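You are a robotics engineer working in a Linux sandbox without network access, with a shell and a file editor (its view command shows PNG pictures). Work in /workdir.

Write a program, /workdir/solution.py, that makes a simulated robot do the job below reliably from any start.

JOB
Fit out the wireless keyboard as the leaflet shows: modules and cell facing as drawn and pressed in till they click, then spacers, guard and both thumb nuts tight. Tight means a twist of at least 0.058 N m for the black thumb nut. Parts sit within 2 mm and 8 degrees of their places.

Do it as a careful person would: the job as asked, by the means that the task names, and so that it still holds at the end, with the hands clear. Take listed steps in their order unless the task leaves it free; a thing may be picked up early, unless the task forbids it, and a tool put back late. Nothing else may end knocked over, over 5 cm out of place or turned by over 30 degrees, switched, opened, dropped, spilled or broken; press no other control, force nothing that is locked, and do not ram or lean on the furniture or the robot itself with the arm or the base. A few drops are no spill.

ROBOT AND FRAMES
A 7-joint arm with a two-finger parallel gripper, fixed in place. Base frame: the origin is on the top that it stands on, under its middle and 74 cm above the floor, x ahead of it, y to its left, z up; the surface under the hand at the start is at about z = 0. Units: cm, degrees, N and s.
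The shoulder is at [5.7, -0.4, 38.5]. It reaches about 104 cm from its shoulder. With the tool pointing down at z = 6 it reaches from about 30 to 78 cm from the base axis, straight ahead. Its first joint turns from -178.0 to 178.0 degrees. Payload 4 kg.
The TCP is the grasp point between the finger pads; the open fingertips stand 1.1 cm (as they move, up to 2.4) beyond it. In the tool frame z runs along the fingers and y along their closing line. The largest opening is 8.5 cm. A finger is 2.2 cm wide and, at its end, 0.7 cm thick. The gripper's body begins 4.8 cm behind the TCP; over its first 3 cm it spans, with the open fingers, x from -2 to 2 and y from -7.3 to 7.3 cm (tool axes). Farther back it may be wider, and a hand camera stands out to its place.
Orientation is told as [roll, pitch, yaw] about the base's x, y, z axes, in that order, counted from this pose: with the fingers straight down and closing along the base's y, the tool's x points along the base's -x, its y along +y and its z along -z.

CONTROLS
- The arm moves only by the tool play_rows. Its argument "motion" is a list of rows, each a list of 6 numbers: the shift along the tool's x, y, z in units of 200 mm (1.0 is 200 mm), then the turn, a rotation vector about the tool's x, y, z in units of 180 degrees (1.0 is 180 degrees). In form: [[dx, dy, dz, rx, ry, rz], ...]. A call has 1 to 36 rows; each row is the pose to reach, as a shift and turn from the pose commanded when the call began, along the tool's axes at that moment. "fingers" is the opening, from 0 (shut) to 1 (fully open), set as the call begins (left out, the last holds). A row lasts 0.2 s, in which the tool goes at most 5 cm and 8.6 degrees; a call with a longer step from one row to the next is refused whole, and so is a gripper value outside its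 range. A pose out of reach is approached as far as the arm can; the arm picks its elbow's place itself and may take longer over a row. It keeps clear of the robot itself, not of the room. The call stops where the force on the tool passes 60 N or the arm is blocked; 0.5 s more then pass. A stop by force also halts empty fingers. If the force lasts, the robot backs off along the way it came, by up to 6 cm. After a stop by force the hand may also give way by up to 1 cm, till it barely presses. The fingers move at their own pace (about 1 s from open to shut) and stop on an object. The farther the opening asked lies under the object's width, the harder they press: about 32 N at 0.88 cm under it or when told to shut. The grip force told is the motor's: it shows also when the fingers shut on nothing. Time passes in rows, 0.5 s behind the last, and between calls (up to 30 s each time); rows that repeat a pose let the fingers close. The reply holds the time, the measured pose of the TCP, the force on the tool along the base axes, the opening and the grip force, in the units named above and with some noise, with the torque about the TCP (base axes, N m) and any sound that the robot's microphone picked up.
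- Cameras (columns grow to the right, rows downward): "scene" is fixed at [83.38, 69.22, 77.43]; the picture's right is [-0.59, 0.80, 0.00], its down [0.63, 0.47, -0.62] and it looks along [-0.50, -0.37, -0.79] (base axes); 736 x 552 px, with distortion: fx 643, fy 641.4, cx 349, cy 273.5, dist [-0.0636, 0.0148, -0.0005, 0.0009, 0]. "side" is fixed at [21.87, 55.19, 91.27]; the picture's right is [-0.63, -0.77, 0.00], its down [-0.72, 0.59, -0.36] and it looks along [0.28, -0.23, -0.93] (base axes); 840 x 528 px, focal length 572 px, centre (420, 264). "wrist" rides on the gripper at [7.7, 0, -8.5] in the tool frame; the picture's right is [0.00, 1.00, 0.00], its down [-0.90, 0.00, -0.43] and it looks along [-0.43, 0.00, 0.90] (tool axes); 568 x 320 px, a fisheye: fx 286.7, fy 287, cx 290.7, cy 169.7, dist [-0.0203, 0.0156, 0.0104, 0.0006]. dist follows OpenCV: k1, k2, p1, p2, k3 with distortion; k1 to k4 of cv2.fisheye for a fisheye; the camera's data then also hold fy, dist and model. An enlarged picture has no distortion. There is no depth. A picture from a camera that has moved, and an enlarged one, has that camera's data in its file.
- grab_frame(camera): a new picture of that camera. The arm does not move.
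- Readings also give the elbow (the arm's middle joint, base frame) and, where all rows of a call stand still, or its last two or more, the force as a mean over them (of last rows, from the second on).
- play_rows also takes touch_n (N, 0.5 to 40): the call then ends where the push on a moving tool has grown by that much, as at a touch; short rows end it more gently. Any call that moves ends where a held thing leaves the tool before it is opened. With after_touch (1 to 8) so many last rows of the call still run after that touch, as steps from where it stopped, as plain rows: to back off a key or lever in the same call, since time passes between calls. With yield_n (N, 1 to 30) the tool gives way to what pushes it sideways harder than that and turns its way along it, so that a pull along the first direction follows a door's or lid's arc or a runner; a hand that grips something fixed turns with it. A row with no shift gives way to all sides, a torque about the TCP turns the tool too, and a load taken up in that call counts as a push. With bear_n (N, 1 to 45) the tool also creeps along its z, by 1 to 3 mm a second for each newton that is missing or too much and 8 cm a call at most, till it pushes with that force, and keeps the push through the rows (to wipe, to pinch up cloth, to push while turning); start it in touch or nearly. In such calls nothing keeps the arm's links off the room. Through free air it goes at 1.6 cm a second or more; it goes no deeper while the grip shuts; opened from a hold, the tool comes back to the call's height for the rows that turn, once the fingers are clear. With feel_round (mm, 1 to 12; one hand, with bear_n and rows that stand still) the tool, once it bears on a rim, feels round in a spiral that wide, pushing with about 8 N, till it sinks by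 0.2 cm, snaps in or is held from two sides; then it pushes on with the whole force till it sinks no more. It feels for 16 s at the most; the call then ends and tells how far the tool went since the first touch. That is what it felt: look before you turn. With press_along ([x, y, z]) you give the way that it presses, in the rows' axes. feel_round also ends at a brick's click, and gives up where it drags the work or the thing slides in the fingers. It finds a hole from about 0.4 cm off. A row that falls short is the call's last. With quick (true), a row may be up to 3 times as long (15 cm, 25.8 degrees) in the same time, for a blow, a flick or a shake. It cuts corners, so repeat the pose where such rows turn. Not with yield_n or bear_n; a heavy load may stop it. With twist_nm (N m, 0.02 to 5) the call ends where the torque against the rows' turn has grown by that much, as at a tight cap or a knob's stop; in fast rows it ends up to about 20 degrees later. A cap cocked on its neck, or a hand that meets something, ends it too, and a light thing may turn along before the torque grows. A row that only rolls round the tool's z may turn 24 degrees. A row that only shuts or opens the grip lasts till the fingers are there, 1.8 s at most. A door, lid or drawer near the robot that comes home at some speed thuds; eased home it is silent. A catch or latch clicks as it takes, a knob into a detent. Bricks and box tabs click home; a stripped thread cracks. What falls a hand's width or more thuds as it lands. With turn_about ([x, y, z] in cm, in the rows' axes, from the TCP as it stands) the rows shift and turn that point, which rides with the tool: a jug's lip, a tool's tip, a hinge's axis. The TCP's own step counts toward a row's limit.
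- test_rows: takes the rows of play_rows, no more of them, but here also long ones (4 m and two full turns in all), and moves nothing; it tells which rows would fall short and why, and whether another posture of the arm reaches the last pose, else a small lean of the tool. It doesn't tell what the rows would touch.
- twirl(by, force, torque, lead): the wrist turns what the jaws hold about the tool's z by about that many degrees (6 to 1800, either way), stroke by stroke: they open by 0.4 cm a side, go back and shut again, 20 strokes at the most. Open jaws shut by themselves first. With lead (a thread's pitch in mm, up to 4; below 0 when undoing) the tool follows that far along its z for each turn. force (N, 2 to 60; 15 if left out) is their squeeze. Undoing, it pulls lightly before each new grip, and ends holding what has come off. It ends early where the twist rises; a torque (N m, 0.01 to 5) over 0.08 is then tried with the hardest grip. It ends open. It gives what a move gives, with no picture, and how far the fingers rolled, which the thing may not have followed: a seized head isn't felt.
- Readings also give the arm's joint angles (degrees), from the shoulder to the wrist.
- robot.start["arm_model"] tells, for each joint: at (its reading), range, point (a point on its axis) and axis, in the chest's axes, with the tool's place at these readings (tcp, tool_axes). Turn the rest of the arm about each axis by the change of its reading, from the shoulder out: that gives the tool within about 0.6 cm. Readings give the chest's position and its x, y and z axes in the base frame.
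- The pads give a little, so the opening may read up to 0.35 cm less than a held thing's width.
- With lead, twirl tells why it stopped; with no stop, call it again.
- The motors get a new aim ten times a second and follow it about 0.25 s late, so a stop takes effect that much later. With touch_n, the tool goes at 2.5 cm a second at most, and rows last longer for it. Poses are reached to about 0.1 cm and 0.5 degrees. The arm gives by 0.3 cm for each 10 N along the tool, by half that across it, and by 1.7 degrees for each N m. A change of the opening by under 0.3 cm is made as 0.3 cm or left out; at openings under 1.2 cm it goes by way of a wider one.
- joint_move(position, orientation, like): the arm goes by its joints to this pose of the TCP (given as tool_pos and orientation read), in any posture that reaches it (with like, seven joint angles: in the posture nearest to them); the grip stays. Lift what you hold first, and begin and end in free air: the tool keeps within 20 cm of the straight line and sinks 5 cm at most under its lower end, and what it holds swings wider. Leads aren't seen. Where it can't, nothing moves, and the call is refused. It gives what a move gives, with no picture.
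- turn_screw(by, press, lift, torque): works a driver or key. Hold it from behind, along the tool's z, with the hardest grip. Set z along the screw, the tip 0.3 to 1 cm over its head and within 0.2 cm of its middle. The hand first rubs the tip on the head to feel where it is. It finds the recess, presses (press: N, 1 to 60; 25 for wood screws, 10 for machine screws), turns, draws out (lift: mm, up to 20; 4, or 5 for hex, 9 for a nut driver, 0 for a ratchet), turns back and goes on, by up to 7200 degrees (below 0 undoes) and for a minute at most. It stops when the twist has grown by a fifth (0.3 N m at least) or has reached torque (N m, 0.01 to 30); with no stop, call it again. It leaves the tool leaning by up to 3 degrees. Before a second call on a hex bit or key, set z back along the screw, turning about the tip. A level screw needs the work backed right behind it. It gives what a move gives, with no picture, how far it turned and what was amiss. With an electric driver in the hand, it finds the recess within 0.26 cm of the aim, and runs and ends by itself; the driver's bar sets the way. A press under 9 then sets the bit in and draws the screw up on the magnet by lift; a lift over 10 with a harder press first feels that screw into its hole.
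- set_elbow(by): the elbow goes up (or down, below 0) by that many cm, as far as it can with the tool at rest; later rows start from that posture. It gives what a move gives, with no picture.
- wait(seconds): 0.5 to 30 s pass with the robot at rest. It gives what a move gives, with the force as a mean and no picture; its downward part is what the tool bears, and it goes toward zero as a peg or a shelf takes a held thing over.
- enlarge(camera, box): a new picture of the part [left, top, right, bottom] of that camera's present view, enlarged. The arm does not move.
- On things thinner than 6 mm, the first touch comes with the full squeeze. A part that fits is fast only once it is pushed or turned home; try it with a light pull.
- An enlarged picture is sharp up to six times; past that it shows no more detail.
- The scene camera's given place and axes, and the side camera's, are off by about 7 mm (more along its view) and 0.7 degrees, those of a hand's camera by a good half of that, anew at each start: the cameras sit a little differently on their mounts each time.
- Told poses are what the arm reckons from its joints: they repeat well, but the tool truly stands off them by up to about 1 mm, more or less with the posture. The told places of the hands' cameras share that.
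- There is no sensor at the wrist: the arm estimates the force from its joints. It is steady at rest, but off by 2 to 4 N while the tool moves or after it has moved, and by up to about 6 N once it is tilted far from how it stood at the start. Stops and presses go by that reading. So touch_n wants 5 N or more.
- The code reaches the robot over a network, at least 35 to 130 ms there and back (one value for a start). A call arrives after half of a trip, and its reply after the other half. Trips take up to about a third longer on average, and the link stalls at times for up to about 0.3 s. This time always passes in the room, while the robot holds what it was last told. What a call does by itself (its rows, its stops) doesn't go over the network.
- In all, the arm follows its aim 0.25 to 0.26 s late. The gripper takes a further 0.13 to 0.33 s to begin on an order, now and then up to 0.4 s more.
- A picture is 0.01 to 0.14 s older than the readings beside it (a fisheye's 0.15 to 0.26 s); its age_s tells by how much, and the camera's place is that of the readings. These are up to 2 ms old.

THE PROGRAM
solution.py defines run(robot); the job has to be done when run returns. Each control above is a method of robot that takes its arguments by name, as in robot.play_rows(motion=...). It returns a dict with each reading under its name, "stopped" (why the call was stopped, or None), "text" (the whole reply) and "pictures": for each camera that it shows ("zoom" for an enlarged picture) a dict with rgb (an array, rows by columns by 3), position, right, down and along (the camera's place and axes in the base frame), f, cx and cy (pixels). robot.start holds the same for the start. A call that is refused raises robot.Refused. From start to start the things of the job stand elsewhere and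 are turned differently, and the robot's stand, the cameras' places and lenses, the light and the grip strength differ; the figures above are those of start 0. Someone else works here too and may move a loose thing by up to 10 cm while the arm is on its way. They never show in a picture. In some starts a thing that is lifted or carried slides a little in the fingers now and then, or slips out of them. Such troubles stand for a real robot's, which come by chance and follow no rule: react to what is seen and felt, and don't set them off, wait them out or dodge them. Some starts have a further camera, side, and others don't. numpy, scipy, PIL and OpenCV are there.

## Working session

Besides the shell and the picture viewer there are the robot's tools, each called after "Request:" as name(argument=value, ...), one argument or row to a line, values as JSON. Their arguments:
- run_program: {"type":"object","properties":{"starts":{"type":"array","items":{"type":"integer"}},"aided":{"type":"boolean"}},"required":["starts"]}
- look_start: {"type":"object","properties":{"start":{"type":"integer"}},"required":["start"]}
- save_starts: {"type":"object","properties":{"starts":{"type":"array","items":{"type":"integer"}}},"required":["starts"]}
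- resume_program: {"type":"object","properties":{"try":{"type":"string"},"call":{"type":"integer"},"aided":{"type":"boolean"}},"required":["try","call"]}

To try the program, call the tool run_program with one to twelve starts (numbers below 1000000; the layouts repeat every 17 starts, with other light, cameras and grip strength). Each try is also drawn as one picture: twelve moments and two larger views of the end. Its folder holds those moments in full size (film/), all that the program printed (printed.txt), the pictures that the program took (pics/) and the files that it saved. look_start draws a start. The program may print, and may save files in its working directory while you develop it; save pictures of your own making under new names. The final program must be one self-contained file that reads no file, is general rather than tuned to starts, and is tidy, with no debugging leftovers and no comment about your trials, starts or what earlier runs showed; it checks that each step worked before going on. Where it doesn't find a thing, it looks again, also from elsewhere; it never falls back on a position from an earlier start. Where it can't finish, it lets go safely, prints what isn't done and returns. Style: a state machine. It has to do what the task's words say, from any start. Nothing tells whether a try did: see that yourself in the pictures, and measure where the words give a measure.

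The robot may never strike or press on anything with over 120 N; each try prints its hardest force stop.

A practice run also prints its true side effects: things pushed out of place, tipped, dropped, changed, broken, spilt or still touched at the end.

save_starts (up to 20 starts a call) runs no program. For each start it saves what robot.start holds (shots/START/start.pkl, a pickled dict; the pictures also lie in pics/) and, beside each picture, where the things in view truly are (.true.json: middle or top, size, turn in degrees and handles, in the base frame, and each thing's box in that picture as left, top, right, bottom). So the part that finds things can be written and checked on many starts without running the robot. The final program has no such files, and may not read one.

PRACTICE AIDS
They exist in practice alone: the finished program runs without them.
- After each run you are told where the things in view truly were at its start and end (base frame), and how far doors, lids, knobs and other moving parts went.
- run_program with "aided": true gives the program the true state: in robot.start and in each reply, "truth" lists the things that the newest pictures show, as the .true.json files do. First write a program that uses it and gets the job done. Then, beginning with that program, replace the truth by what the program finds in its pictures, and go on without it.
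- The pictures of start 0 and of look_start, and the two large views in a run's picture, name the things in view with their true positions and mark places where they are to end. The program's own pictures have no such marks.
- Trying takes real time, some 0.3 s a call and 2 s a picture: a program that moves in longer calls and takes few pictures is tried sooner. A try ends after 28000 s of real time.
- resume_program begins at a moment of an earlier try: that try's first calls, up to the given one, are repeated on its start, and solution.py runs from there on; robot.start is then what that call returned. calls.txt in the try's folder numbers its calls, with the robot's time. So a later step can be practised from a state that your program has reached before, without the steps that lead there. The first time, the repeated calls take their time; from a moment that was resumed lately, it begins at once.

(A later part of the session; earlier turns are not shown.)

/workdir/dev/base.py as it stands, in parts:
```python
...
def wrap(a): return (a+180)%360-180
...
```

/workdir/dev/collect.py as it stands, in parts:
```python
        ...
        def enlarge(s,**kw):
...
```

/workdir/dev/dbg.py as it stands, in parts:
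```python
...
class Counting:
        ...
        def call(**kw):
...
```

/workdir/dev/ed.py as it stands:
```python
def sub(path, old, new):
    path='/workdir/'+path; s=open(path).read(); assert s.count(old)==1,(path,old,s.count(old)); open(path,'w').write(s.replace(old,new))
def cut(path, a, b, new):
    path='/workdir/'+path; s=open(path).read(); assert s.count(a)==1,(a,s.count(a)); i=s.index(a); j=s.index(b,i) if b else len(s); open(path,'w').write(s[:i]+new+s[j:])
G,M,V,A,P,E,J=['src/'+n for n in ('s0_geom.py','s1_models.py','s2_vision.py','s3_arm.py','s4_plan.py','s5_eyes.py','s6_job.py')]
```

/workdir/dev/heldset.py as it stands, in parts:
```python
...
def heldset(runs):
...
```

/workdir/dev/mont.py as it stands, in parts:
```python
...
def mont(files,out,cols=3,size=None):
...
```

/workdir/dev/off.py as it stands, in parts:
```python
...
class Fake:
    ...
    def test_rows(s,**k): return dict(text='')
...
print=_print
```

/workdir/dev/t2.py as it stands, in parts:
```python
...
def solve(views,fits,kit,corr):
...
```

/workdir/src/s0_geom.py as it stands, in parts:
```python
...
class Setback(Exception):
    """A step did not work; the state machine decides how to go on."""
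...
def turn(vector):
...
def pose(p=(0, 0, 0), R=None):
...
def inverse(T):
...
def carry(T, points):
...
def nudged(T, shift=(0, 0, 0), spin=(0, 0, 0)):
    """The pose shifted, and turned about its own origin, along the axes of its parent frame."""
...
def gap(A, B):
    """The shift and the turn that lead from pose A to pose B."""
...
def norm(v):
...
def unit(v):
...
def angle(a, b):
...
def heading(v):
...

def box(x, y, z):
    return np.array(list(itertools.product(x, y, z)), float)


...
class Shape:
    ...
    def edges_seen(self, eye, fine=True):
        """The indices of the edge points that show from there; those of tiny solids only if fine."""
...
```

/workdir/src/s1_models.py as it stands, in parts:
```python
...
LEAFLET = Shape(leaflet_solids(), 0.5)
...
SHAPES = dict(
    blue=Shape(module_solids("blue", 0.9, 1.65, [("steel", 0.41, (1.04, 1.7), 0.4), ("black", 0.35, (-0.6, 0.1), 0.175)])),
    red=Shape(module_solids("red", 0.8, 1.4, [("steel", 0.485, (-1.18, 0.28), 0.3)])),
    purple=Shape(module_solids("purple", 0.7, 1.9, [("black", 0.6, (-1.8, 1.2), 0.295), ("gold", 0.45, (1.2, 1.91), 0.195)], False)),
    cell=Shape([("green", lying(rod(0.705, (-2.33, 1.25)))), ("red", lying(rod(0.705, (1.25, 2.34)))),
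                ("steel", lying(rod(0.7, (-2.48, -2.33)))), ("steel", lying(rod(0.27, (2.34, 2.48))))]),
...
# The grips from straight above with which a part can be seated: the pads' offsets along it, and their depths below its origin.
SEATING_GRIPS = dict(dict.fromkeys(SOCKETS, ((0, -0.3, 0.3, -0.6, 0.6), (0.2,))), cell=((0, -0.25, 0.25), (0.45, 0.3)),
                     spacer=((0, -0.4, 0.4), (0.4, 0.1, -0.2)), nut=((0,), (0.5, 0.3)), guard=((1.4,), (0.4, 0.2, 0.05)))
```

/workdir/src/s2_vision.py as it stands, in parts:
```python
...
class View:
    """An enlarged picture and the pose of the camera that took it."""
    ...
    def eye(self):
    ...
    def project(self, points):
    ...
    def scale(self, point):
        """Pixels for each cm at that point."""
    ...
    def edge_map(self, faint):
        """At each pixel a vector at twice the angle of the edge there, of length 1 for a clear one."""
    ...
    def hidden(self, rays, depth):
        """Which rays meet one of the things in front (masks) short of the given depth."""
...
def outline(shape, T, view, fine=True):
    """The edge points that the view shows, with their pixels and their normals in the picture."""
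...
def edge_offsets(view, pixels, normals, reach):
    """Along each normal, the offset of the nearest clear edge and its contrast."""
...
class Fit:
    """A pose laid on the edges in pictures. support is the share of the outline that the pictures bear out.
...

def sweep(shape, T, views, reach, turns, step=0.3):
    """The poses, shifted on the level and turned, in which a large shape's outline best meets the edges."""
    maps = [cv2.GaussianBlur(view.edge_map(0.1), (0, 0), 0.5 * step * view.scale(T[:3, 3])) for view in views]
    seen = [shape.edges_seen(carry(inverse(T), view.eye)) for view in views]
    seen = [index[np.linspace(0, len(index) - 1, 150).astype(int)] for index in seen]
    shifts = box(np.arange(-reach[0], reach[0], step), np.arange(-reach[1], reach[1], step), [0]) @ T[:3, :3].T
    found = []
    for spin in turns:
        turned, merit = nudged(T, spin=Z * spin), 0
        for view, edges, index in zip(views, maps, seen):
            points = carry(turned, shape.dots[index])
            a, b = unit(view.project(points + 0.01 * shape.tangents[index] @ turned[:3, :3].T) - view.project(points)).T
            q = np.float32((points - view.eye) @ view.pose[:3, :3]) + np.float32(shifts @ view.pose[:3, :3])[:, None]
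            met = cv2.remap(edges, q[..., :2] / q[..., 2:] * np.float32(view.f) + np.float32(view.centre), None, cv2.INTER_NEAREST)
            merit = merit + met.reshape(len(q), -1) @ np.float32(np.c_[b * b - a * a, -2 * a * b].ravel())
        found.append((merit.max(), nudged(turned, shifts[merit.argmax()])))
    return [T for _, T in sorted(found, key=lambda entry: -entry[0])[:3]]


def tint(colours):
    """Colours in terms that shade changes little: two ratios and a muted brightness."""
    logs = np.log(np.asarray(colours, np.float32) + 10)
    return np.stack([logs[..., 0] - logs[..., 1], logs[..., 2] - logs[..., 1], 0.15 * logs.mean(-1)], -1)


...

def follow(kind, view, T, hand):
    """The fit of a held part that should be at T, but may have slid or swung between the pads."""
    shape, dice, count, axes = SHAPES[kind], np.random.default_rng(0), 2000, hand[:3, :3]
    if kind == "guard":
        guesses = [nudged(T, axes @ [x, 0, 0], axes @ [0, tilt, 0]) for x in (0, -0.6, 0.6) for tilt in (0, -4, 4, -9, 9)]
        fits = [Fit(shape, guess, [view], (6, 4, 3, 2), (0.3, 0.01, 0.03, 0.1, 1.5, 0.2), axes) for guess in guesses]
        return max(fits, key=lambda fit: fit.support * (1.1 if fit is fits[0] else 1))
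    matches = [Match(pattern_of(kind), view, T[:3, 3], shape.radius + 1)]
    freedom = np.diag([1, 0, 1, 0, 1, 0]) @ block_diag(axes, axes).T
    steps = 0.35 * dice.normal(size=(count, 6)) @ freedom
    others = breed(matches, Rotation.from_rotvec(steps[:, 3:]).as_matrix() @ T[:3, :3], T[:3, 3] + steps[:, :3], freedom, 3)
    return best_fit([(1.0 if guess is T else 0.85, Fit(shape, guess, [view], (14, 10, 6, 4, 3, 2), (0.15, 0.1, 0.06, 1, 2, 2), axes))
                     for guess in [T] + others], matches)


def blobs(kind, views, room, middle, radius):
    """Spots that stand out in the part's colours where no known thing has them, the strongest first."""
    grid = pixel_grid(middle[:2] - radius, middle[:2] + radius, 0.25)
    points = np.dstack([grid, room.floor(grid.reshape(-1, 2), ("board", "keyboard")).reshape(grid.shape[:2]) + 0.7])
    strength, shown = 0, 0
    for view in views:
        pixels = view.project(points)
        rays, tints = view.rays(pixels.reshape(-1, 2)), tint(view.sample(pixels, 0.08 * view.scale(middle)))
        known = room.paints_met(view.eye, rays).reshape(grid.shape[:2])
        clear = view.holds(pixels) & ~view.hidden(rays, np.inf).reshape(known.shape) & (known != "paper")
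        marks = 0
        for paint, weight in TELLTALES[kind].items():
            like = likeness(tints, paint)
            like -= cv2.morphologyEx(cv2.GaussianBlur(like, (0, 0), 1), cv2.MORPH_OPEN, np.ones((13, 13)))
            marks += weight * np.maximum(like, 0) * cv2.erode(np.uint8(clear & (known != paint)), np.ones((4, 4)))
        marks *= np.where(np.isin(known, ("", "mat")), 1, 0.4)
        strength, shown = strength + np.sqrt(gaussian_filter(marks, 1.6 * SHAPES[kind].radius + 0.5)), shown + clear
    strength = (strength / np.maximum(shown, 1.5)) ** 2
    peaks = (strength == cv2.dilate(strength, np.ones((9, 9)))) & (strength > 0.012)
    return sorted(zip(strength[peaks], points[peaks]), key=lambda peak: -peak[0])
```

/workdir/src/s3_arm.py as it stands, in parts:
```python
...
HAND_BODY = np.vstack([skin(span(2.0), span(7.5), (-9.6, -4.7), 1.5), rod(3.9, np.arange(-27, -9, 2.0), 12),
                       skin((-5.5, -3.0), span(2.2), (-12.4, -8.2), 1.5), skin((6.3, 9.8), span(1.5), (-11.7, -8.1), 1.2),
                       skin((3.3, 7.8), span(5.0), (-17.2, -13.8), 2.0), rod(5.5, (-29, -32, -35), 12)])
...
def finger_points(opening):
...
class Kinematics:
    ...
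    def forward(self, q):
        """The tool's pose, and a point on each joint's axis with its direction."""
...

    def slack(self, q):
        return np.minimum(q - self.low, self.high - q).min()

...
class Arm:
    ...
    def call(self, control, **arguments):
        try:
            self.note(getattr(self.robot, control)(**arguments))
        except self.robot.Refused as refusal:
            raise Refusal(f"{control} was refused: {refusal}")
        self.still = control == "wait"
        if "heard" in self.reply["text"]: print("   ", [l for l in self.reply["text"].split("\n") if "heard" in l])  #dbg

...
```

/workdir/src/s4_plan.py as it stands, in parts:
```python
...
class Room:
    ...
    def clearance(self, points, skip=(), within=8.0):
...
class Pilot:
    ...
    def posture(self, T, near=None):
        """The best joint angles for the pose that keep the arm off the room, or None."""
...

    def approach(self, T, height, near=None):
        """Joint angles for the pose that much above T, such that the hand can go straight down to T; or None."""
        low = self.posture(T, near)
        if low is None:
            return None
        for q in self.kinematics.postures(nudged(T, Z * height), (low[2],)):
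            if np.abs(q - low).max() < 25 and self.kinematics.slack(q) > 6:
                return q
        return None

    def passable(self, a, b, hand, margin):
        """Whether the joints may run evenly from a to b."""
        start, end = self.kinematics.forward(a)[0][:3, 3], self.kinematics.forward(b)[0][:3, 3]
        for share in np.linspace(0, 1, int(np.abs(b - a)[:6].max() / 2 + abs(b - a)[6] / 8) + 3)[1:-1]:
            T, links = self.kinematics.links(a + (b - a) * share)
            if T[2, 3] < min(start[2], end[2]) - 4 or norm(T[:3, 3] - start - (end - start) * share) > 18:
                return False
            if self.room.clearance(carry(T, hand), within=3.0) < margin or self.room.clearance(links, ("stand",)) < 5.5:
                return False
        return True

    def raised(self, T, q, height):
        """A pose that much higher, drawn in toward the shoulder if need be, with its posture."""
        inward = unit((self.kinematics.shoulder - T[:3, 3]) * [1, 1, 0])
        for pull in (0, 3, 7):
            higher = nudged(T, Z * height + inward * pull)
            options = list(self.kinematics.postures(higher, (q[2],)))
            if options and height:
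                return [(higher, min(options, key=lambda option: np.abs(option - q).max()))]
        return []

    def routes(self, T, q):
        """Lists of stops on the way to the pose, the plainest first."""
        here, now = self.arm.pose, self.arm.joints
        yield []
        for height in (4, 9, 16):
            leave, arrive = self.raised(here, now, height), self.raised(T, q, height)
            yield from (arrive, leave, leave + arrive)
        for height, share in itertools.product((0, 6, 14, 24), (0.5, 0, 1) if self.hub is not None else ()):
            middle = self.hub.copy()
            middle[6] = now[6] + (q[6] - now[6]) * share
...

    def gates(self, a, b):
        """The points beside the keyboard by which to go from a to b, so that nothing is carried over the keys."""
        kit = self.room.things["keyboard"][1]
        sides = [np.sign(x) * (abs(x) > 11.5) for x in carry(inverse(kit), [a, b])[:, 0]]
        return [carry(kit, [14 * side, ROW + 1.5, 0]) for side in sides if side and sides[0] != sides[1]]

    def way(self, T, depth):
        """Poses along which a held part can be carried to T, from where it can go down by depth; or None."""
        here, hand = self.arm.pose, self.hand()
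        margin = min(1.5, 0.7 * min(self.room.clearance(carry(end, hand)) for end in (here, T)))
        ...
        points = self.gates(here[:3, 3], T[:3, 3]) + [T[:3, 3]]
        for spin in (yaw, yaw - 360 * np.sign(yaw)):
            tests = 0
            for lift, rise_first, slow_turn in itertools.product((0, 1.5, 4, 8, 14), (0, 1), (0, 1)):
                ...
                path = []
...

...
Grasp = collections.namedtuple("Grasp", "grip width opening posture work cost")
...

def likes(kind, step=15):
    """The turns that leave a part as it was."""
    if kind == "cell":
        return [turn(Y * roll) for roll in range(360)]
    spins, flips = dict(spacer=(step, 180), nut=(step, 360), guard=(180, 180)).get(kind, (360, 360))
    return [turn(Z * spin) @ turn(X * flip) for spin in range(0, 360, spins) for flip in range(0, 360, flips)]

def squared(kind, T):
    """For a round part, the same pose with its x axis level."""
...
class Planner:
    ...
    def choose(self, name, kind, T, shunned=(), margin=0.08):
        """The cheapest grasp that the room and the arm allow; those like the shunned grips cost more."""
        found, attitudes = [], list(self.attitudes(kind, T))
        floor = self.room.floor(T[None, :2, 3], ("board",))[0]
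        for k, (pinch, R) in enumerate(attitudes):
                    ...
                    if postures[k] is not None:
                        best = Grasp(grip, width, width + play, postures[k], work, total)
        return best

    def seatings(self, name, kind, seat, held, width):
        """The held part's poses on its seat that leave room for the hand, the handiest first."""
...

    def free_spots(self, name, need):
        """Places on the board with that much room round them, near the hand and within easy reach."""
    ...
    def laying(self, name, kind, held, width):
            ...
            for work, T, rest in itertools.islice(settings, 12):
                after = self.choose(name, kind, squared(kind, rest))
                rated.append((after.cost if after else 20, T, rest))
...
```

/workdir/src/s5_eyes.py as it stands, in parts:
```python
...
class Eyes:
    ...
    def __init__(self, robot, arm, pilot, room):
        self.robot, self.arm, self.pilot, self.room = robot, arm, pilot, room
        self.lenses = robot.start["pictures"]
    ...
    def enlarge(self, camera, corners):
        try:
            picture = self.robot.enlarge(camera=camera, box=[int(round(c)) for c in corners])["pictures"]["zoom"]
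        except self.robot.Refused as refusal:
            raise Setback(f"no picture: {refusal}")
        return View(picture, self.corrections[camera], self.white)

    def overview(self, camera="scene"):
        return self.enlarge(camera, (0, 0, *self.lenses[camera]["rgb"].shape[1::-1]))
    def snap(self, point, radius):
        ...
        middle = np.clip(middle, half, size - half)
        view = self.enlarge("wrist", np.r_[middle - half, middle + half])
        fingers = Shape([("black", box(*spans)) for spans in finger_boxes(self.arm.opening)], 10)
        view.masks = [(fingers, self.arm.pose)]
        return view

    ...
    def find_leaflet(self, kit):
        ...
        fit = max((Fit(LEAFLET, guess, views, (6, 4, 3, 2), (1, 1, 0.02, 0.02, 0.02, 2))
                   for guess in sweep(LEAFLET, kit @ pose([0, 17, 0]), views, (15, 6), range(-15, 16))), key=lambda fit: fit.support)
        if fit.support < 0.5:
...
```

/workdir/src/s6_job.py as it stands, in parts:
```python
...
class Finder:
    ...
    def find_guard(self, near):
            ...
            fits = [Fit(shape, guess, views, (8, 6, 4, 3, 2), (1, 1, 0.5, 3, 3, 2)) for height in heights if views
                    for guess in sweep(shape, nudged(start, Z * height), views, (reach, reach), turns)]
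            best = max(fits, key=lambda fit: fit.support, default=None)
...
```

View /workdir/v/a.png

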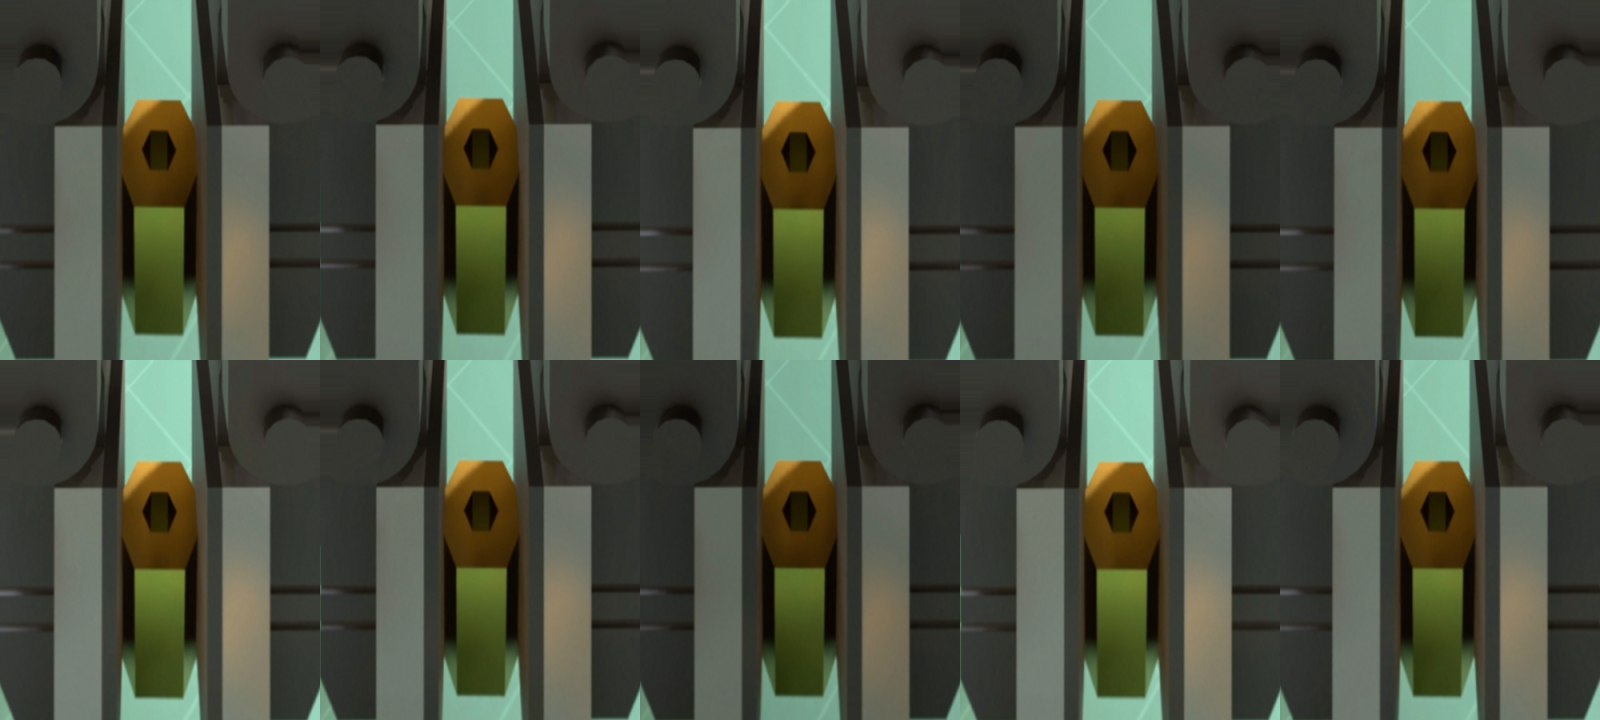

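```bash
cd /workdir; cat > /tmp/e.py <<'EOF'
exec(open('/workdir/dev/ed.py').read())
cut(V,'def sweep(','def tint(','''def sweep(shape, T, views, shifts, spins, step):
    """Of the poses shifted and turned from T, those in which the shape's outline best meets the edges."""
    maps = [cv2.GaussianBlur(view.edge_map(0.1), (0, 0), 0.5 * step * view.scale(T[:3, 3])) for view in views]
    seen, found = [], []
    for view in views:
        index = shape.edges_seen(carry(inverse(T), view.eye), False)
        toward = carry(T, shape.dots[index]) - view.eye
        index = index[~view.hidden(unit(toward), norm(toward) - 0.05)]
        seen.append(index[np.linspace(0, len(index) - 1, min(len(index), 150)).astype(int)])
    for spin in spins if all(map(len, seen)) else ():
        turned, merit = nudged(T, spin=spin), 0
        for view, edges, index in zip(views, maps, seen):
            points = carry(turned, shape.dots[index])
            a, b = unit(view.project(points + 0.01 * shape.tangents[index] @ turned[:3, :3].T) - view.project(points)).T
            q = np.float32((points - view.eye) @ view.pose[:3, :3]) + np.float32(shifts @ view.pose[:3, :3])[:, None]
            met = cv2.remap(edges, q[..., :2] / q[..., 2:] * np.float32(view.f) + np.float32(view.centre), None, cv2.INTER_NEAREST)
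            merit = merit + met.reshape(len(q), -1) @ np.float32(np.c_[b * b - a * a, -2 * a * b].ravel())
        found.append((merit.max(), nudged(turned, shifts[merit.argmax()])))
    return [T for _, T in sorted(found, key=lambda entry: -entry[0])[:3]] or [T]


def sweep_level(shape, T, views, reach, turns, step=0.3):
    """A sweep over shifts on the level and turns about the vertical."""
    shifts = box(np.arange(-reach[0], reach[0], step), np.arange(-reach[1], reach[1], step), [0]) @ T[:3, :3].T
    return sweep(shape, T, views, shifts, np.outer(turns, Z), step)


''')
cut(V,'def follow(','def blobs(','''def follow(kind, view, T, hand):
    """The fit of a held part that should be at T, but may have slid or swung between the pads."""
    shape, axes, step = SHAPES[kind], hand[:3, :3], 2.5 / view.scale(T[:3, 3])
    sight, closing = unit(T[:3, 3] - view.eye), axes[:, 1]
    swing = np.clip(2 * step / shape.radius, 0.025, 0.06) * 57.3

    def steps(reach, size):
        return np.arange(-int(reach / size), int(reach / size) + 1) * size

    near = box(steps(0.14, step), steps(0.1, step), [0]) @ axes.T
    far = box(steps(0.8, step), steps(0.1, step), steps(0.6, 0.15)) @ np.array([np.cross(closing, sight), closing, sight])
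    starts = [T @ pose(R=turn(Z * spin)) for spin in (range(0, 60, 10) if kind == "spacer" else (0,))]
    doubt = (0.3, 0.03, 0.03, 0.1, 1.5, 0.2) if kind == "guard" else (0.15, 0.1, 0.06, 1, 2, 2)

    def best(starts, shifts, swings):
        guesses = [guess for start in starts for guess in sweep(shape, start, [view], shifts, np.outer(swings, closing), step)]
        return max((Fit(shape, guess, [view], (5, 4, 3, 2), doubt, axes) for guess in guesses), key=lambda fit: fit.support)

    stayed = best(starts, near, steps(swing, swing))
    slid = best([stayed.pose if stayed.support > 0.5 else T], far, steps(12 * swing, swing))
    return stayed, slid


''')
sub(E,'for guess in sweep(LEAFLET','for guess in sweep_level(LEAFLET')
sub(J,'for guess in sweep(shape','for guess in sweep_level(shape')
EOF
python /tmp/e.py
cat > dev/t21.py <<'EOF'
exec(open('/workdir/dev/heldset.py').read())
import time
for tag,kind,v,T,hand in heldset(sys.argv[1:]):
    t=time.time(); o=follow(kind,v,T,hand); s=f'{tag:9} {kind:6} {time.time()-t:.1f}'
    for b in o:
        g=gap(inverse(hand)@T,inverse(hand)@b.pose)
        s+=f' | {b.support:.2f} {g[0]:5.2f} {g[1]:5.2f} {g[2]:5.2f} {g[3]:3.0f} {g[4]:3.0f} {g[5]:3.0f}'
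    print(s,flush=True)
EOF
(python dev/t21.py 21_0 21_1 21_2 > v/t21a.txt &  python dev/t21.py 21_3 21_4 21_5 > v/t21b.txt; wait); cat v/t21a.txt v/t21b.txt | cut -c1-200 | awk '{ if ($5<0.7 && $2!="nut" || $5<0.55 || $13>1.1*$5) print }'
```

```text
21_0:44   red    0.5 | 0.43  0.02 -0.05 -0.00  -0   0   1 | 0.50 -0.34 -0.13  0.49  -0  -6   1
21_0:45   red    0.6 | 0.41  0.03  0.02  0.01  -0  -1   0 | 0.47 -0.17  0.00  0.24   0  -8   1
21_0:47   red    0.6 | 0.43 -0.01  0.02  0.01   0  -0   1 | 0.49 -0.17 -0.00  0.23   0  -4   1
21_0:48   red    0.6 | 0.51 -0.02  0.03  0.01   0   0   0 | 0.55 -0.37  0.02  0.49   0  -3   0
21_0:52   red    0.6 | 0.66 -0.03  0.06 -0.01  -1   0  -0 | 0.69 -0.03  0.06 -0.03  -2   0  -0
21_0:53   red    0.7 | 0.62  0.01 -0.01 -0.00  -0  -0  -0 | 0.56 -0.00 -0.02 -0.04  -0  -3   0
21_0:55   red    0.6 | 0.58  0.02 -0.02 -0.01  -0  -0  -0 | 0.58  0.02 -0.02 -0.01  -0  -0  -0
21_0:56   red    0.7 | 0.65  0.04  0.01 -0.06   0   0   0 | 0.69  0.06  0.01 -0.09   0   1   0
21_0:61   red    0.6 | 0.69  0.02  0.05  0.01  -0   0  -0 | 0.68  0.02  0.05  0.00  -0   0  -0
21_0:63   red    0.6 | 0.63  0.06  0.02  0.02   0   0  -0 | 0.63  0.05  0.02  0.03   0   0  -0
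21_0:80   purple 0.4 | 0.53 -0.13  0.01 -0.01   0   2   0 | 0.85 -0.01  0.01 -0.30   0  11   0
21_0:90   cell   0.3 | 0.65 -0.02  0.06 -0.03  -0   0  -1 | 0.71 -0.21  0.06  0.20  -0  -2  -1
21_0:113  nut    0.7 | 0.59 -0.04  0.03 -0.01  -0  -1   0 | 0.70  0.07  0.03 -0.14  -0   0   0
21_0:120  nut    0.7 | 0.52 -0.02 -0.00 -0.01  -0   0   0 | 0.53 -0.02 -0.00 -0.01  -0   0   0
21_1:40   blue   0.8 | 0.35 -0.07 -0.07  0.02  -0   0   1 | 0.45 -0.30  0.03 -0.46  -0 -12   0
21_1:50   red    0.6 | 0.67 -0.00  0.07 -0.01  -2   0   1 | 0.78  0.09  0.07 -0.14  -2   1   0
21_1:51   red    0.6 | 0.64  0.04 -0.09  0.01  -0   0  -1 | 0.65  0.04 -0.09  0.02  -1   0  -1
21_1:53   red    0.6 | 0.67  0.05 -0.11 -0.01  -0   0  -1 | 0.66  0.05 -0.11 -0.02  -1   0  -1
21_1:65   purple 0.5 | 0.47 -0.14 -0.04  0.00  -0   3  -0 | 0.84  0.00 -0.03 -0.37   0  14  -0
21_1:94   guard  0.2 | 0.68 -0.00 -0.03 -0.01   0   0  -0 | 0.67 -0.00 -0.03 -0.01  -0   0  -0
21_1:105  nut    0.6 | 0.53 -0.02  0.05  0.00  -0  -1  -0 | 0.55  0.36  0.03 -0.44  -0   3  -0
21_1:106  nut    0.7 | 0.43  0.07 -0.02  0.01  -0   0   0 | 0.31 -0.71  0.02  0.22   0 -28   0
21_2:60   red    0.6 | 0.68 -0.02 -0.01  0.01  -0   0   0 | 0.67 -0.02 -0.01  0.01  -0   0   0
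21_2:69   purple 0.5 | 0.56 -0.00  0.02 -0.01   0  -2  -1 | 0.69  0.01  0.02 -0.21  -0 -10  -1
21_3:55   red    0.6 | 0.69  0.00 -0.03 -0.01  -0   1   0 | 0.60 -0.11 -0.03  0.15  -1   0   0
21_3:56   red    0.6 | 0.62 -0.03 -0.01  0.02   0   0   0 | 0.57 -0.15 -0.02  0.18   0  -1  -0
21_3:58   red    0.6 | 0.64 -0.04 -0.00  0.01   0   0  -0 | 0.51 -0.17 -0.01  0.19   0  -1  -0
21_3:59   red    0.6 | 0.53 -0.07  0.07  0.02  -0   2  -0 | 0.62  0.15  0.05 -0.29  -0   4   0
21_3:67   red    0.6 | 0.60 -0.02  0.03 -0.01  -0   0  -0 | 0.59 -0.02  0.03 -0.00  -0  -0  -0
21_3:69   red    0.7 | 0.58 -0.01  0.03 -0.01  -0   0   0 | 0.58 -0.00  0.03 -0.02   0   0   0
21_3:81   purple 0.4 | 0.52 -0.13  0.03  0.01   0   3   0 | 0.88 -0.09  0.02 -0.16   0  10   0
21_3:91   cell   0.2 | 0.74  0.01  0.06 -0.02  -0   0   0 | 0.83  0.10  0.06 -0.13  -0   1  -0
21_4:44   red    0.6 | 0.54  0.03  0.00 -0.00   0   2   1 | 0.53  0.03  0.00 -0.00   0   2   1
21_4:45   red    0.6 | 0.53  0.01 -0.01  0.01  -0  -0  -0 | 0.46 -0.02 -0.00 -0.02  -0  -4  -0
21_4:47   red    0.7 | 0.60  0.04 -0.02 -0.02   0   0  -0 | 0.59  0.05 -0.02 -0.03   0   0  -0
21_4:48   red    0.7 | 0.56 -0.02  0.04 -0.01   0   1  -0 | 0.60  0.23  0.06 -0.38  -0   3   0
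21_4:52   red    0.7 | 0.52 -0.03 -0.08 -0.01   1   3   1 | 0.57  0.05 -0.08 -0.12   1   4   1
21_4:53   red    0.6 | 0.51  0.03  0.05  0.00  -0   2  -1 | 0.43 -0.03  0.05 -0.05  -0  -4  -0
21_4:55   red    0.6 | 0.57  0.05  0.04 -0.04   0   0   0 | 0.60  0.07  0.04 -0.06   0   0   0
21_4:58   purple 0.5 | 0.69  0.12 -0.10  0.06   0  -0   0 | 0.86  0.05 -0.16  0.15   0  -1   0
21_4:64   purple 0.5 | 0.69  0.03 -0.03  0.01  -0   0  -0 | 0.77  0.11 -0.04 -0.11  -1   1  -0
21_4:66   purple 0.5 | 0.63 -0.01 -0.03  0.00  -0  -0  -0 | 0.71  0.07 -0.04 -0.11  -1   1  -0
21_4:67   purple 0.5 | 0.35 -0.05  0.04 -0.00   0   0   1 | 0.84 -0.04  0.02 -0.26  -0  14   0
21_4:78   cell   0.3 | 0.64 -0.02  0.03 -0.01  -0   0  -0 | 0.66 -0.02  0.03 -0.02  -0   0  -0
21_4:95   spacer 0.8 | 0.63 -0.15 -0.05 -0.01  -2   2  12 | 0.80 -0.06 -0.07 -0.14  -2   1  13
21_4:97   spacer 0.8 | 0.74 -0.17  0.00 -0.02  -2   2  12 | 0.86 -0.09 -0.01 -0.14  -2   1  13
21_4:100  spacer 0.8 | 0.77 -0.15 -0.02 -0.01  -2   2  13 | 0.85 -0.07 -0.03 -0.13  -2   1  14
21_4:102  spacer 0.7 | 0.79 -0.16  0.00 -0.01  -2   2  13 | 0.87 -0.08 -0.00 -0.13  -2   1  14
21_4:103  spacer 0.7 | 0.78 -0.16 -0.02 -0.01  -2   2  13 | 0.87 -0.08 -0.03 -0.13  -2   1  14
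21_4:104  spacer 0.7 | 0.75 -0.15 -0.01 -0.01  -2   2  17 | 0.87 -0.06 -0.01 -0.13  -2   1  16
21_4:105  spacer 0.7 | 0.76 -0.16 -0.04 -0.01  -2   2  13 | 0.87 -0.08 -0.05 -0.12  -2   1  14
21_5:57   red    0.7 | 0.38 -0.05 -0.01  0.01   1   0  -1 | 0.38 -0.13 -0.00  0.10   0  -1  -1
21_5:58   red    0.7 | 0.61 -0.01 -0.06  0.00   0  -1   0 | 0.63 -0.07 -0.06  0.09   1  -0   0
21_5:69   red    0.6 | 0.68 -0.00 -0.00 -0.00   0   0   0 | 0.68 -0.07 -0.01  0.09   0  -1   0
21_5:72   red    0.6 | 0.67 -0.08 -0.03  0.01   1   2  -0 | 0.80  0.12 -0.02 -0.27   0   4  -0
21_5:76   red    0.5 | 0.45 -0.14 -0.11  0.00  -0  -2   0 | 0.47 -0.17 -0.11  0.05   0  -3   0
21_5:77   red    0.6 | 0.34  0.05  0.04 -0.01   0  -2  -0 | 0.43  0.41 -0.03 -0.47  -0  16  -1
21_5:81   red    0.5 | 0.49  0.07  0.13  0.02  -0  -0   0 | 0.48  0.23  0.11 -0.20  -0  -0   0
21_5:82   red    0.5 | 0.58  0.04  0.06  0.00   0   2   0 | 0.55 -0.31  0.05  0.48  -0  -2   1
21_5:84   red    0.6 | 0.54  0.02  0.06 -0.01   0  -2  -2 | 0.49  0.31  0.07 -0.35   0   4  -2
21_5:90   purple 0.5 | 0.80 -0.02  0.00 -0.00   0  -1  -0 | 0.89 -0.08  0.00  0.10   0   1  -0
21_5:136  guard  0.2 | 0.61  0.00  0.01  0.03   0  -0  -0 | 0.63  0.01  0.01  0.05   0  -0  -0
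```

```bash
cd /workdir; grep -n "def follow" -A 22 src/s2_vision.py | head -30; cat > dev/t23.py <<'EOF'
exec(open('/workdir/dev/heldset.py').read())
from mont import mont
want=sys.argv[1].split(','); L=[]
for tag,kind,v,T,hand in heldset(sorted({w.split(':')[0] for w in want})):
    if tag in want:
        a,b=follow(kind,v,T,hand)
        im=np.clip(v.image[:,:,::-1]*1.6,0,255).astype(np.uint8).copy()
        pts,px,n=outline(SHAPES[kind],a.pose,v); off,con=edge_offsets(v,px,n,2)
        for p,o,c in zip(px,off,con): cv2.circle(im,tuple(int(x) for x in p),2,(0,255,0) if abs(o)<1.2 and c>0.05 else (255,0,255),-1)
        cv2.putText(im,f'{tag} {a.support:.2f}',(5,25),0,0.9,(0,255,255),2); L.append(im)
mont(L,'/workdir/v/a.png',3,560)
EOF
python dev/t23.py 21_0:44,21_0:53,21_4:45,21_5:77,21_5:82,21_2:54
```

```text
317:def follow(kind, view, T, hand):
318-    """The fit of a held part that should be at T, but may have slid or swung between the pads."""
319-    shape, axes, step = SHAPES[kind], hand[:3, :3], 2.5 / view.scale(T[:3, 3])
320-    sight, closing = unit(T[:3, 3] - view.eye), axes[:, 1]
321-    swing = np.clip(2 * step / shape.radius, 0.025, 0.06) * 57.3
322-
323-    def steps(reach, size):
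324-        return np.arange(-int(reach / size), int(reach / size) + 1) * size
325-
326-    near = box(steps(0.14, step), steps(0.1, step), [0]) @ axes.T
327-    far = box(steps(0.8, step), steps(0.1, step), steps(0.6, 0.15)) @ np.array([np.cross(closing, sight), closing, sight])
328-    starts = [T @ pose(R=turn(Z * spin)) for spin in (range(0, 60, 10) if kind == "spacer" else (0,))]
329-    doubt = (0.3, 0.03, 0.03, 0.1, 1.5, 0.2) if kind == "guard" else (0.15, 0.1, 0.06, 1, 2, 2)
330-
331-    def best(starts, shifts, swings):
332-        guesses = [guess for start in starts for guess in sweep(shape, start, [view], shifts, np.outer(swings, closing), step)]
333-        return max((Fit(shape, guess, [view], (5, 4, 3, 2), doubt, axes) for guess in guesses), key=lambda fit: fit.support)
334-
335-    stayed = best(starts, near, steps(swing, swing))
336-    slid = best([stayed.pose if stayed.support > 0.5 else T], far, steps(12 * swing, swing))
337-    return stayed, slid
338-
339-
```

View /workdir/v/a.png

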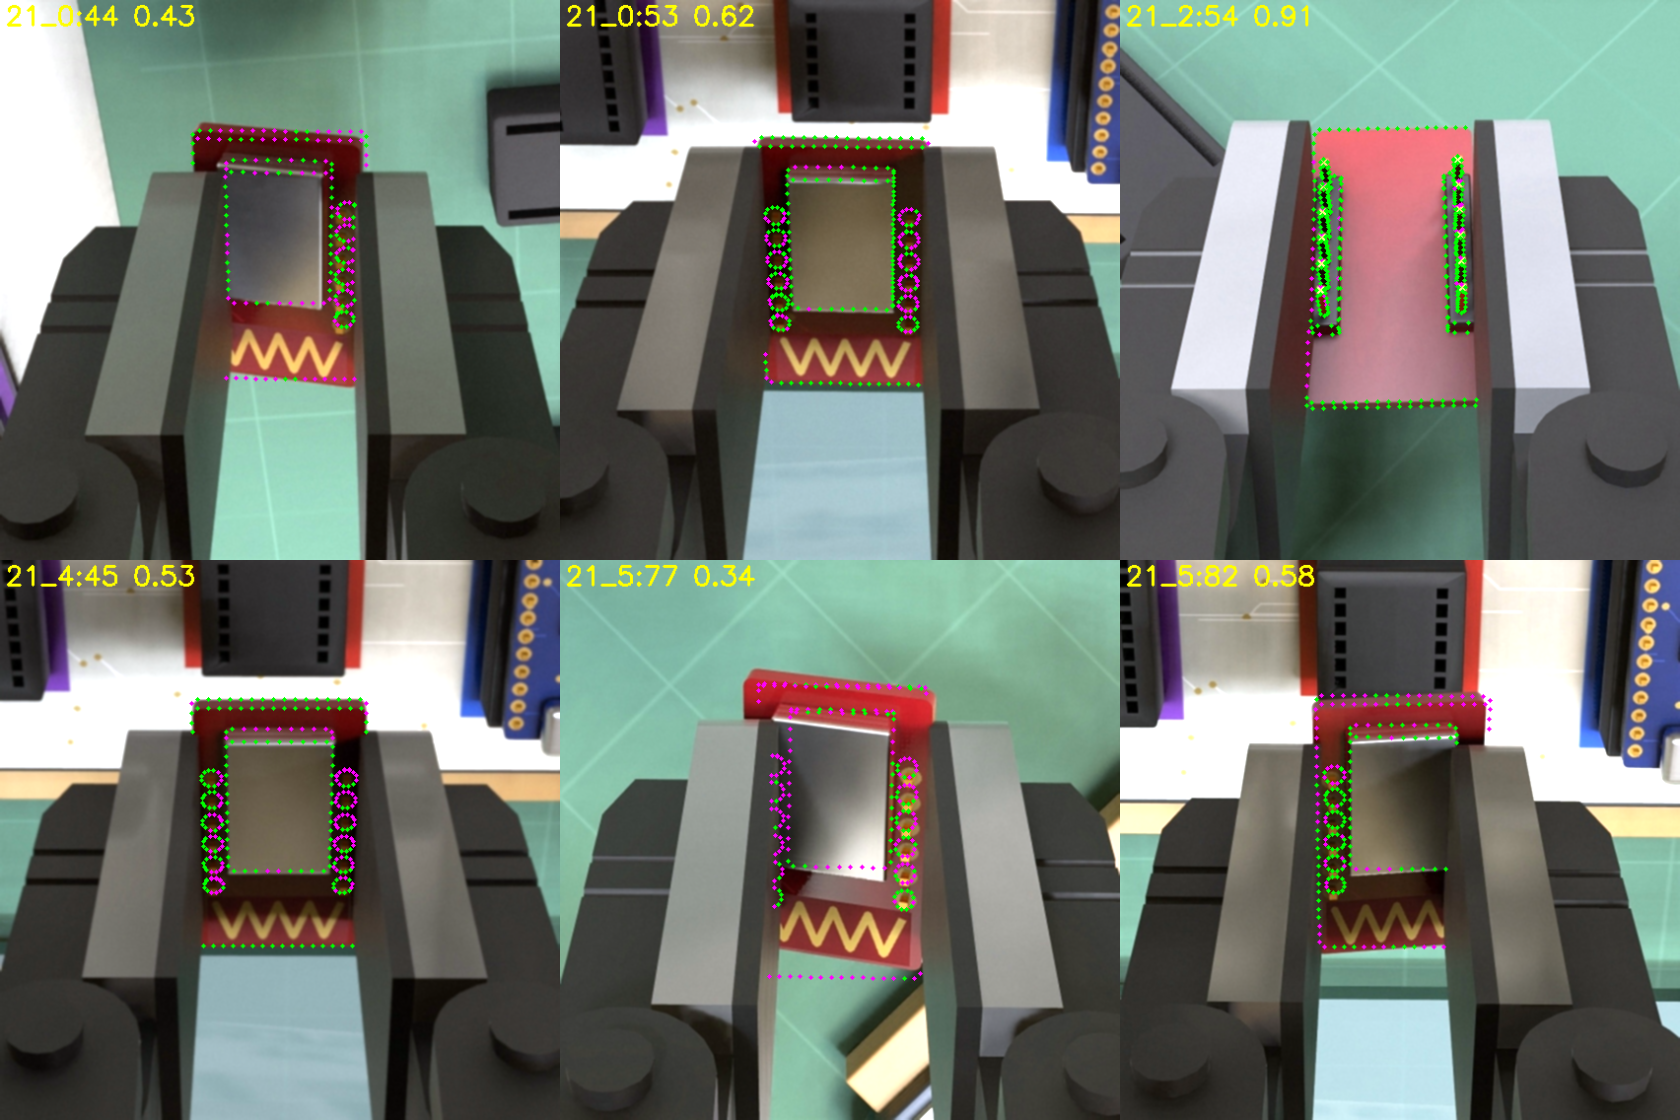

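```bash
cd /workdir; cat > /tmp/e.py <<'EOF'
exec(open('/workdir/dev/ed.py').read())
# ---- vision
cut(V,'def follow(','def blobs(','''def follow(kind, view, T, hand):
    """The fit of a held part that should be at T, but may have slid or swung between the pads."""
    shape, axes, step = SHAPES[kind], hand[:3, :3], 2.5 / view.scale(T[:3, 3])
    sight, closing, swing = unit(T[:3, 3] - view.eye), axes[:, 1], np.clip(115 * step / shape.radius, 1.5, 3.5)
    doubt = (0.3, 0.03, 0.03, 0.1, 1.5, 0.2) if kind == "guard" else (0.15, 0.1, 0.06, 1, 2, 2)

    def best(starts, shifts, swings):
        guesses = [guess for start in starts for guess in sweep(shape, start, [view], shifts, np.outer(swings, closing), step)]
        return max((Fit(shape, guess, [view], (5, 4, 3, 2), doubt, axes) for guess in guesses), key=lambda fit: fit.support)

    spun = [T @ pose(R=turn(Z * spin)) for spin in (range(0, 60, 10) if kind == "spacer" else (0,))]
    stayed = best(spun, box(ladder(0.14, step), ladder(0.1, step), [0]) @ axes.T, ladder(swing, swing))
    slides = box(ladder(0.8, step), ladder(0.1, step), ladder(0.6, 0.15)) @ np.array([np.cross(closing, sight), closing, sight])
    slid = best([stayed.pose if stayed.support > 0.5 else T], slides, ladder(12 * swing, swing))
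    return slid if slid.support > 1.15 * stayed.support + 0.02 else stayed


''')
sub(V,'shifts = box(np.arange(-reach[0], reach[0], step), np.arange(-reach[1], reach[1], step), [0]) @ T[:3, :3].T','shifts = box(ladder(reach[0], step), ladder(reach[1], step), [0]) @ T[:3, :3].T')
sub(G,'def box(x, y, z):','''def ladder(reach, step):
    return np.arange(-int(reach / step), int(reach / step) + 1) * step


def box(x, y, z):''')
sub(M,'((0, -0.3, 0.3, -0.6, 0.6), (0.2,))','((0, -0.3, 0.3, -0.6, 0.6), (0.5, 0.4))')
# ---- arm
sub(A,'''    def slack(self, q):''','''    def nearest(self, T, q):
        """The joint angles for the pose that lie nearest to q, or None."""
        for _ in range(40):
            S, points, axes = self.forward(q)
            error = gap(S, T)
            if norm(error[:3]) < 0.1 and norm(error[3:]) < 0.3:
                return q
            J = np.hstack([np.radians(np.cross(axes, S[:3, 3] - points)), axes]).T
            freedom = np.clip(np.minimum(q - self.low, self.high - q) / 20, 0.05, 1) * J
            step = freedom.T @ np.linalg.solve(freedom @ J.T + 1e-3 * np.eye(6), error)
            q = np.clip(q + step * min(1, 8 / np.abs(step).max()), self.low + 1, self.high - 1)
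        return None

    def slack(self, q):''')
# ---- pilot
cut(P,'    def approach(self','    def gates(','''    def approach(self, T, height, near=None):
        """Joint angles for the pose that much above T, such that the hand can go straight down to T; or None."""
        low = self.posture(T, near)
        high = None if low is None else self.kinematics.nearest(nudged(T, Z * height), low)
        return high if high is not None and np.abs(high - low).max() < 25 and self.kinematics.slack(high) > 6 else None

    def margins(self, q, hand):
        """How far the hand and the arm's links are from the room in this posture."""
        T, links = self.kinematics.links(q)
        return np.array([self.room.clearance(carry(T, hand), within=3.0), self.room.clearance(links, ("stand",))])

    def passable(self, a, b, hand, margins):
        """Whether the joints may run evenly from a to b."""
        shares = np.linspace(0, 1, int(np.abs(b - a)[:6].max() / 2 + abs(b - a)[6] / 8) + 3)[1:]
        return all((self.margins(a + (b - a) * share, hand) >= margins).all() for share in np.r_[shares[::4], shares])

    def legs(self, a, b):
        """The stops on the even run from a to b, so close together that the tool never swings out far between them."""
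        places = np.array([self.kinematics.forward(q)[0][:3, 3] for q in np.linspace(a, b, 9)])
        if places[:, 2].min() > places[[0, -1], 2].min() - 4 and norm(places - np.linspace(places[0], places[-1], 9)).max() < 18:
            return [b]
        return self.legs(a, (a + b) / 2) + self.legs((a + b) / 2, b)

    def raised(self, q, height):
        """As a list, the posture that much higher, drawn in toward the shoulder if need be."""
        T = self.kinematics.forward(q)[0]
        inward = unit((self.kinematics.shoulder - T[:3, 3]) * [1, 1, 0])
        options = (self.kinematics.nearest(nudged(T, Z * height + inward * pull), q) for pull in (0, 3, 7) if height)
        return list(itertools.islice((option for option in options if option is not None), 1))

    def routes(self, a, b):
        """Lists of postures by which to get from a to b, the plainest first."""
        yield []
        ends = [([], [])]
        for height in (4, 9, 16, 24):
            leave, arrive = self.raised(a, height), self.raised(b, height)
            ends.append((leave, arrive))
            yield from (arrive, leave, leave + arrive)
        dice = np.random.default_rng(0)
        for k in range(200 if self.hub is not None else 0):
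            middle = self.hub + dice.normal(size=7) * min(k / 3, 20)
            wrist = slice(6 if k % 2 == 0 else 4, 7)
            middle[wrist] = (a + (b - a) * dice.uniform())[wrist]
            if self.kinematics.slack(middle) > 3:
                yield ends[dice.integers(5)][0] + [middle] + ends[dice.integers(5)][1]

    def travel(self, T, q=None):
        q = self.posture(T, self.arm.joints) if q is None else q
        if q is None:
            raise Setback("a pose is out of reach")
        hand = self.hand()
        least = np.minimum(self.margins(self.arm.joints, hand), self.margins(q, hand))
        margins = np.minimum([2.0, 5.5], least - [0.1 + 0.25 * abs(least[0]), 0.5])
        for route in self.routes(self.arm.joints, q):
            runs = list(zip([self.arm.joints] + route, route + [q]))
            if all(self.passable(a, b, hand, margins) for a, b in runs):
                stops = [stop for a, b in runs for stop in self.legs(a, b)][:-1]
                if all(self.arm.swing(self.kinematics.forward(stop)[0], stop) for stop in stops) and self.arm.swing(T, q):
                    return
        raise Setback("there is no free way to a pose")

''')
sub(P,'''        for spin in (yaw, yaw - 360 * np.sign(yaw)):
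''','''        swivel = wrap(heading(T[:3, 3] - self.kinematics.shoulder) - heading(here[:3, 3] - self.kinematics.shoulder))
        sense = np.sign(self.kinematics.forward(self.arm.joints)[2][6, 2])
        for spin in sorted((yaw, yaw - 360 * np.sign(yaw)), key=lambda spin: max(150, abs(self.arm.joints[6] + sense * (spin - swivel)))):
''')
sub(P,'''        found, attitudes = [], list(self.attitudes(kind, T))
''','''        true, T = T, squared(kind, T)
        found, attitudes = [], list(self.attitudes(kind, T))
''')
sub(P,'best = Grasp(grip, width,','best = Grasp(inverse(true) @ T @ grip, width,')
sub(P,'self.choose(name, kind, squared(kind, rest))','self.choose(name, kind, rest)')
cut(P,'    def seatings(','    def free_spots(','''    def seatings(self, step, seat, held, width):
        """The held part's poses on its seat that leave room for the hand to set it down, the handiest first."""
        name, kind, ways = step.name, step.kind, []
        for like in likes(kind) if kind != "nut" or norm(held[:2, 3]) < 0.15 else ():
            T = seat @ pose(R=like) @ inverse(held)
            lean = angle(T[:3, 2], -Z)
            if lean < (4 if kind == "nut" else 8):
                ways.append((lean + norm(gap(self.pilot.arm.pose, T)[3:]) / 200, T))
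        fingers = finger_points(round(width + 0.7, 2))
        return [T @ held for _, T in sorted(ways, key=lambda way: way[0]) if self.room.clearance(carry(T, HAND_BODY), (name,), 2.0) > 0.9
                and self.room.clearance(carry(T, fingers) + Z * step.landing, (name,), 0.6) > 0]

''')
sub(P,'''def likes(kind, step=15):
    """The turns that leave a part as it was."""
    if kind == "cell":
        return [turn(Y * roll) for roll in range(360)]
    spins, flips = dict(spacer=(step, 180), nut=(step, 360), guard=(180, 180)).get(kind, (360, 360))
''','''def likes(kind, any_spin=False):
    """The turns that leave a part as it was."""
    if kind == "cell":
        return [turn(Y * roll) for roll in range(360)]
    spins, flips = dict(spacer=(3 if any_spin else 60, 180), nut=(3 if any_spin else 15, 360), guard=(180, 180)).get(kind, (360, 360))
''')
# ---- eyes
sub(E,'''        view = self.enlarge("wrist", np.r_[middle - half, middle + half])
''','''        view = self.enlarge("wrist", np.r_[middle - half, middle + half])
        view.told = self.arm.pose @ self.mount
        view.pose = view.told @ self.corrections["wrist"]
''')
sub(E,'''        try:
            picture = self.robot.enlarge(camera=camera, box=[int(round(c)) for c in corners])["pictures"]["zoom"]
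        except self.robot.Refused as refusal:
            raise Setback(f"no picture: {refusal}")
        return View(picture, self.corrections[camera], self.white)
''','''        self.arm.call("enlarge", camera=camera, box=[int(round(c)) for c in corners])
        return View(self.arm.reply["pictures"]["zoom"], self.corrections[camera], self.white)
''')
sub(E,'''        self.robot, self.arm, self.pilot, self.room = robot, arm, pilot, room''','''        self.arm, self.pilot, self.room = arm, pilot, room''')
sub(A,'self.still = control == "wait"','self.still = control == "wait" or self.still and control == "enlarge"')
EOF
python /tmp/e.py; grep -n "enlarge" runs/021_start1/calls.txt | head -3; grep -rn "enlarge" -A12 runs/003_start3/printed.txt | head -20; grep -rln "enlarge" runs/*/printed.txt | head; grep -n "enlarge" dev/x*.py dev/collect.py dev/e1.py dev/base.py | head
```

```text
1:1 0.1 s enlarge
6:6 10.5 s enlarge
9:9 13.6 s enlarge
dev/x3.py:5:        r=robot.enlarge(camera='wrist',box=[240,170,340,270]); return [(t['centre'],t['yaw']) for t in r['truth'] if t['name'].startswith('black')]
dev/collect.py:7:    orig=robot.enlarge
dev/collect.py:10:        def enlarge(s,**kw):
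dev/e1.py:14:            r=robot.enlarge(camera='scene',box=[int(u[0]-170),int(max(0,u[1]-150)),int(u[0]+170),int(u[1]+150)])
dev/e1.py:19:        r=robot.enlarge(camera='wrist',box=[190,120,390,320] if op>0.5 else [230,180,350,300]); p=r['pictures']['zoom']; p['tp']=a.p.copy(); p['tR']=a.R.copy(); p['op']=a.last['opening']; v.L.append(p)
dev/base.py:77:        r=s.r.enlarge(camera='wrist',box=[int(w['cx']-h),int(w['cy']-h),int(w['cx']+h),int(w['cy']+h)])
```

```bash
cd /workdir; cat > solution.py <<'EOF'
def run(robot):
    r = robot.enlarge(camera="wrist", box=[200, 100, 300, 200])
    print({k: (v if k != "pictures" else list(v)) for k, v in r.items()})
    r = robot.test_rows(motion=[[0, 0, 0.1, 0, 0, 0]])
    print(r)
EOF
```

```text
(no output)
```

Request:
run_program(
  starts=[3],
)

```text
start 3: the program ran to its end; ended at 0 s after 2 calls; force stops 0; side effects: none; picture: runs/028_start3/film.png
truly, at the start (base frame, cm): clear guard plate middle [45.0, 24.7, 1.9], turned 180.0 degrees; brass spacer middle [30.2, 43.6, 2.0], turned -84.0 degrees; brass spacer middle [32.7, 30.2, 2.0], turned 75.0 degrees; blue controller module middle [66.5, 43.7, 1.6], turned 13.0 degrees; red radio module middle [66.5, 26.6, 1.6], turned 127.0 degrees; purple display module middle [67.1, 34.2, 1.6], turned -102.0 degrees; green cell middle [60.1, 42.8, 1.7], turned -130.0 degrees; black thumb nut middle [24.4, 33.9, 1.7], turned -14.0 degrees; black thumb nut middle [20.9, 33.6, 1.7], turned 41.0 degrees; leaflet middle [51.7, 7.6, 13.3], turned -176.0 degrees
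truly, at the end (base frame, cm): clear guard plate middle [45.0, 24.7, 1.9], turned 180.0 degrees; brass spacer middle [30.2, 43.6, 2.0], turned -84.0 degrees; brass spacer middle [32.7, 30.2, 2.0], turned 75.0 degrees; blue controller module middle [66.5, 43.7, 1.6], turned 13.0 degrees; red radio module middle [66.5, 26.6, 1.6], turned 127.0 degrees; purple display module middle [67.1, 34.2, 1.6], turned -102.0 degrees; green cell middle [60.1, 42.8, 1.7], turned -130.0 degrees; black thumb nut middle [24.4, 33.9, 1.7], turned -14.0 degrees; black thumb nut middle [20.9, 33.6, 1.7], turned 41.0 degrees; leaflet middle [51.7, 7.6, 13.3], turned -176.0 degrees
{'stopped': None, 'text': '5.38 times; it has an f, cx and cy of its own', '5.38 times; it has an f, cx and cy of its own': '', 'pictures': ['zoom']}
{'stopped': None, 'text': 'every row is in reach', 'every row is in reach': '', 'pictures': {}}
```

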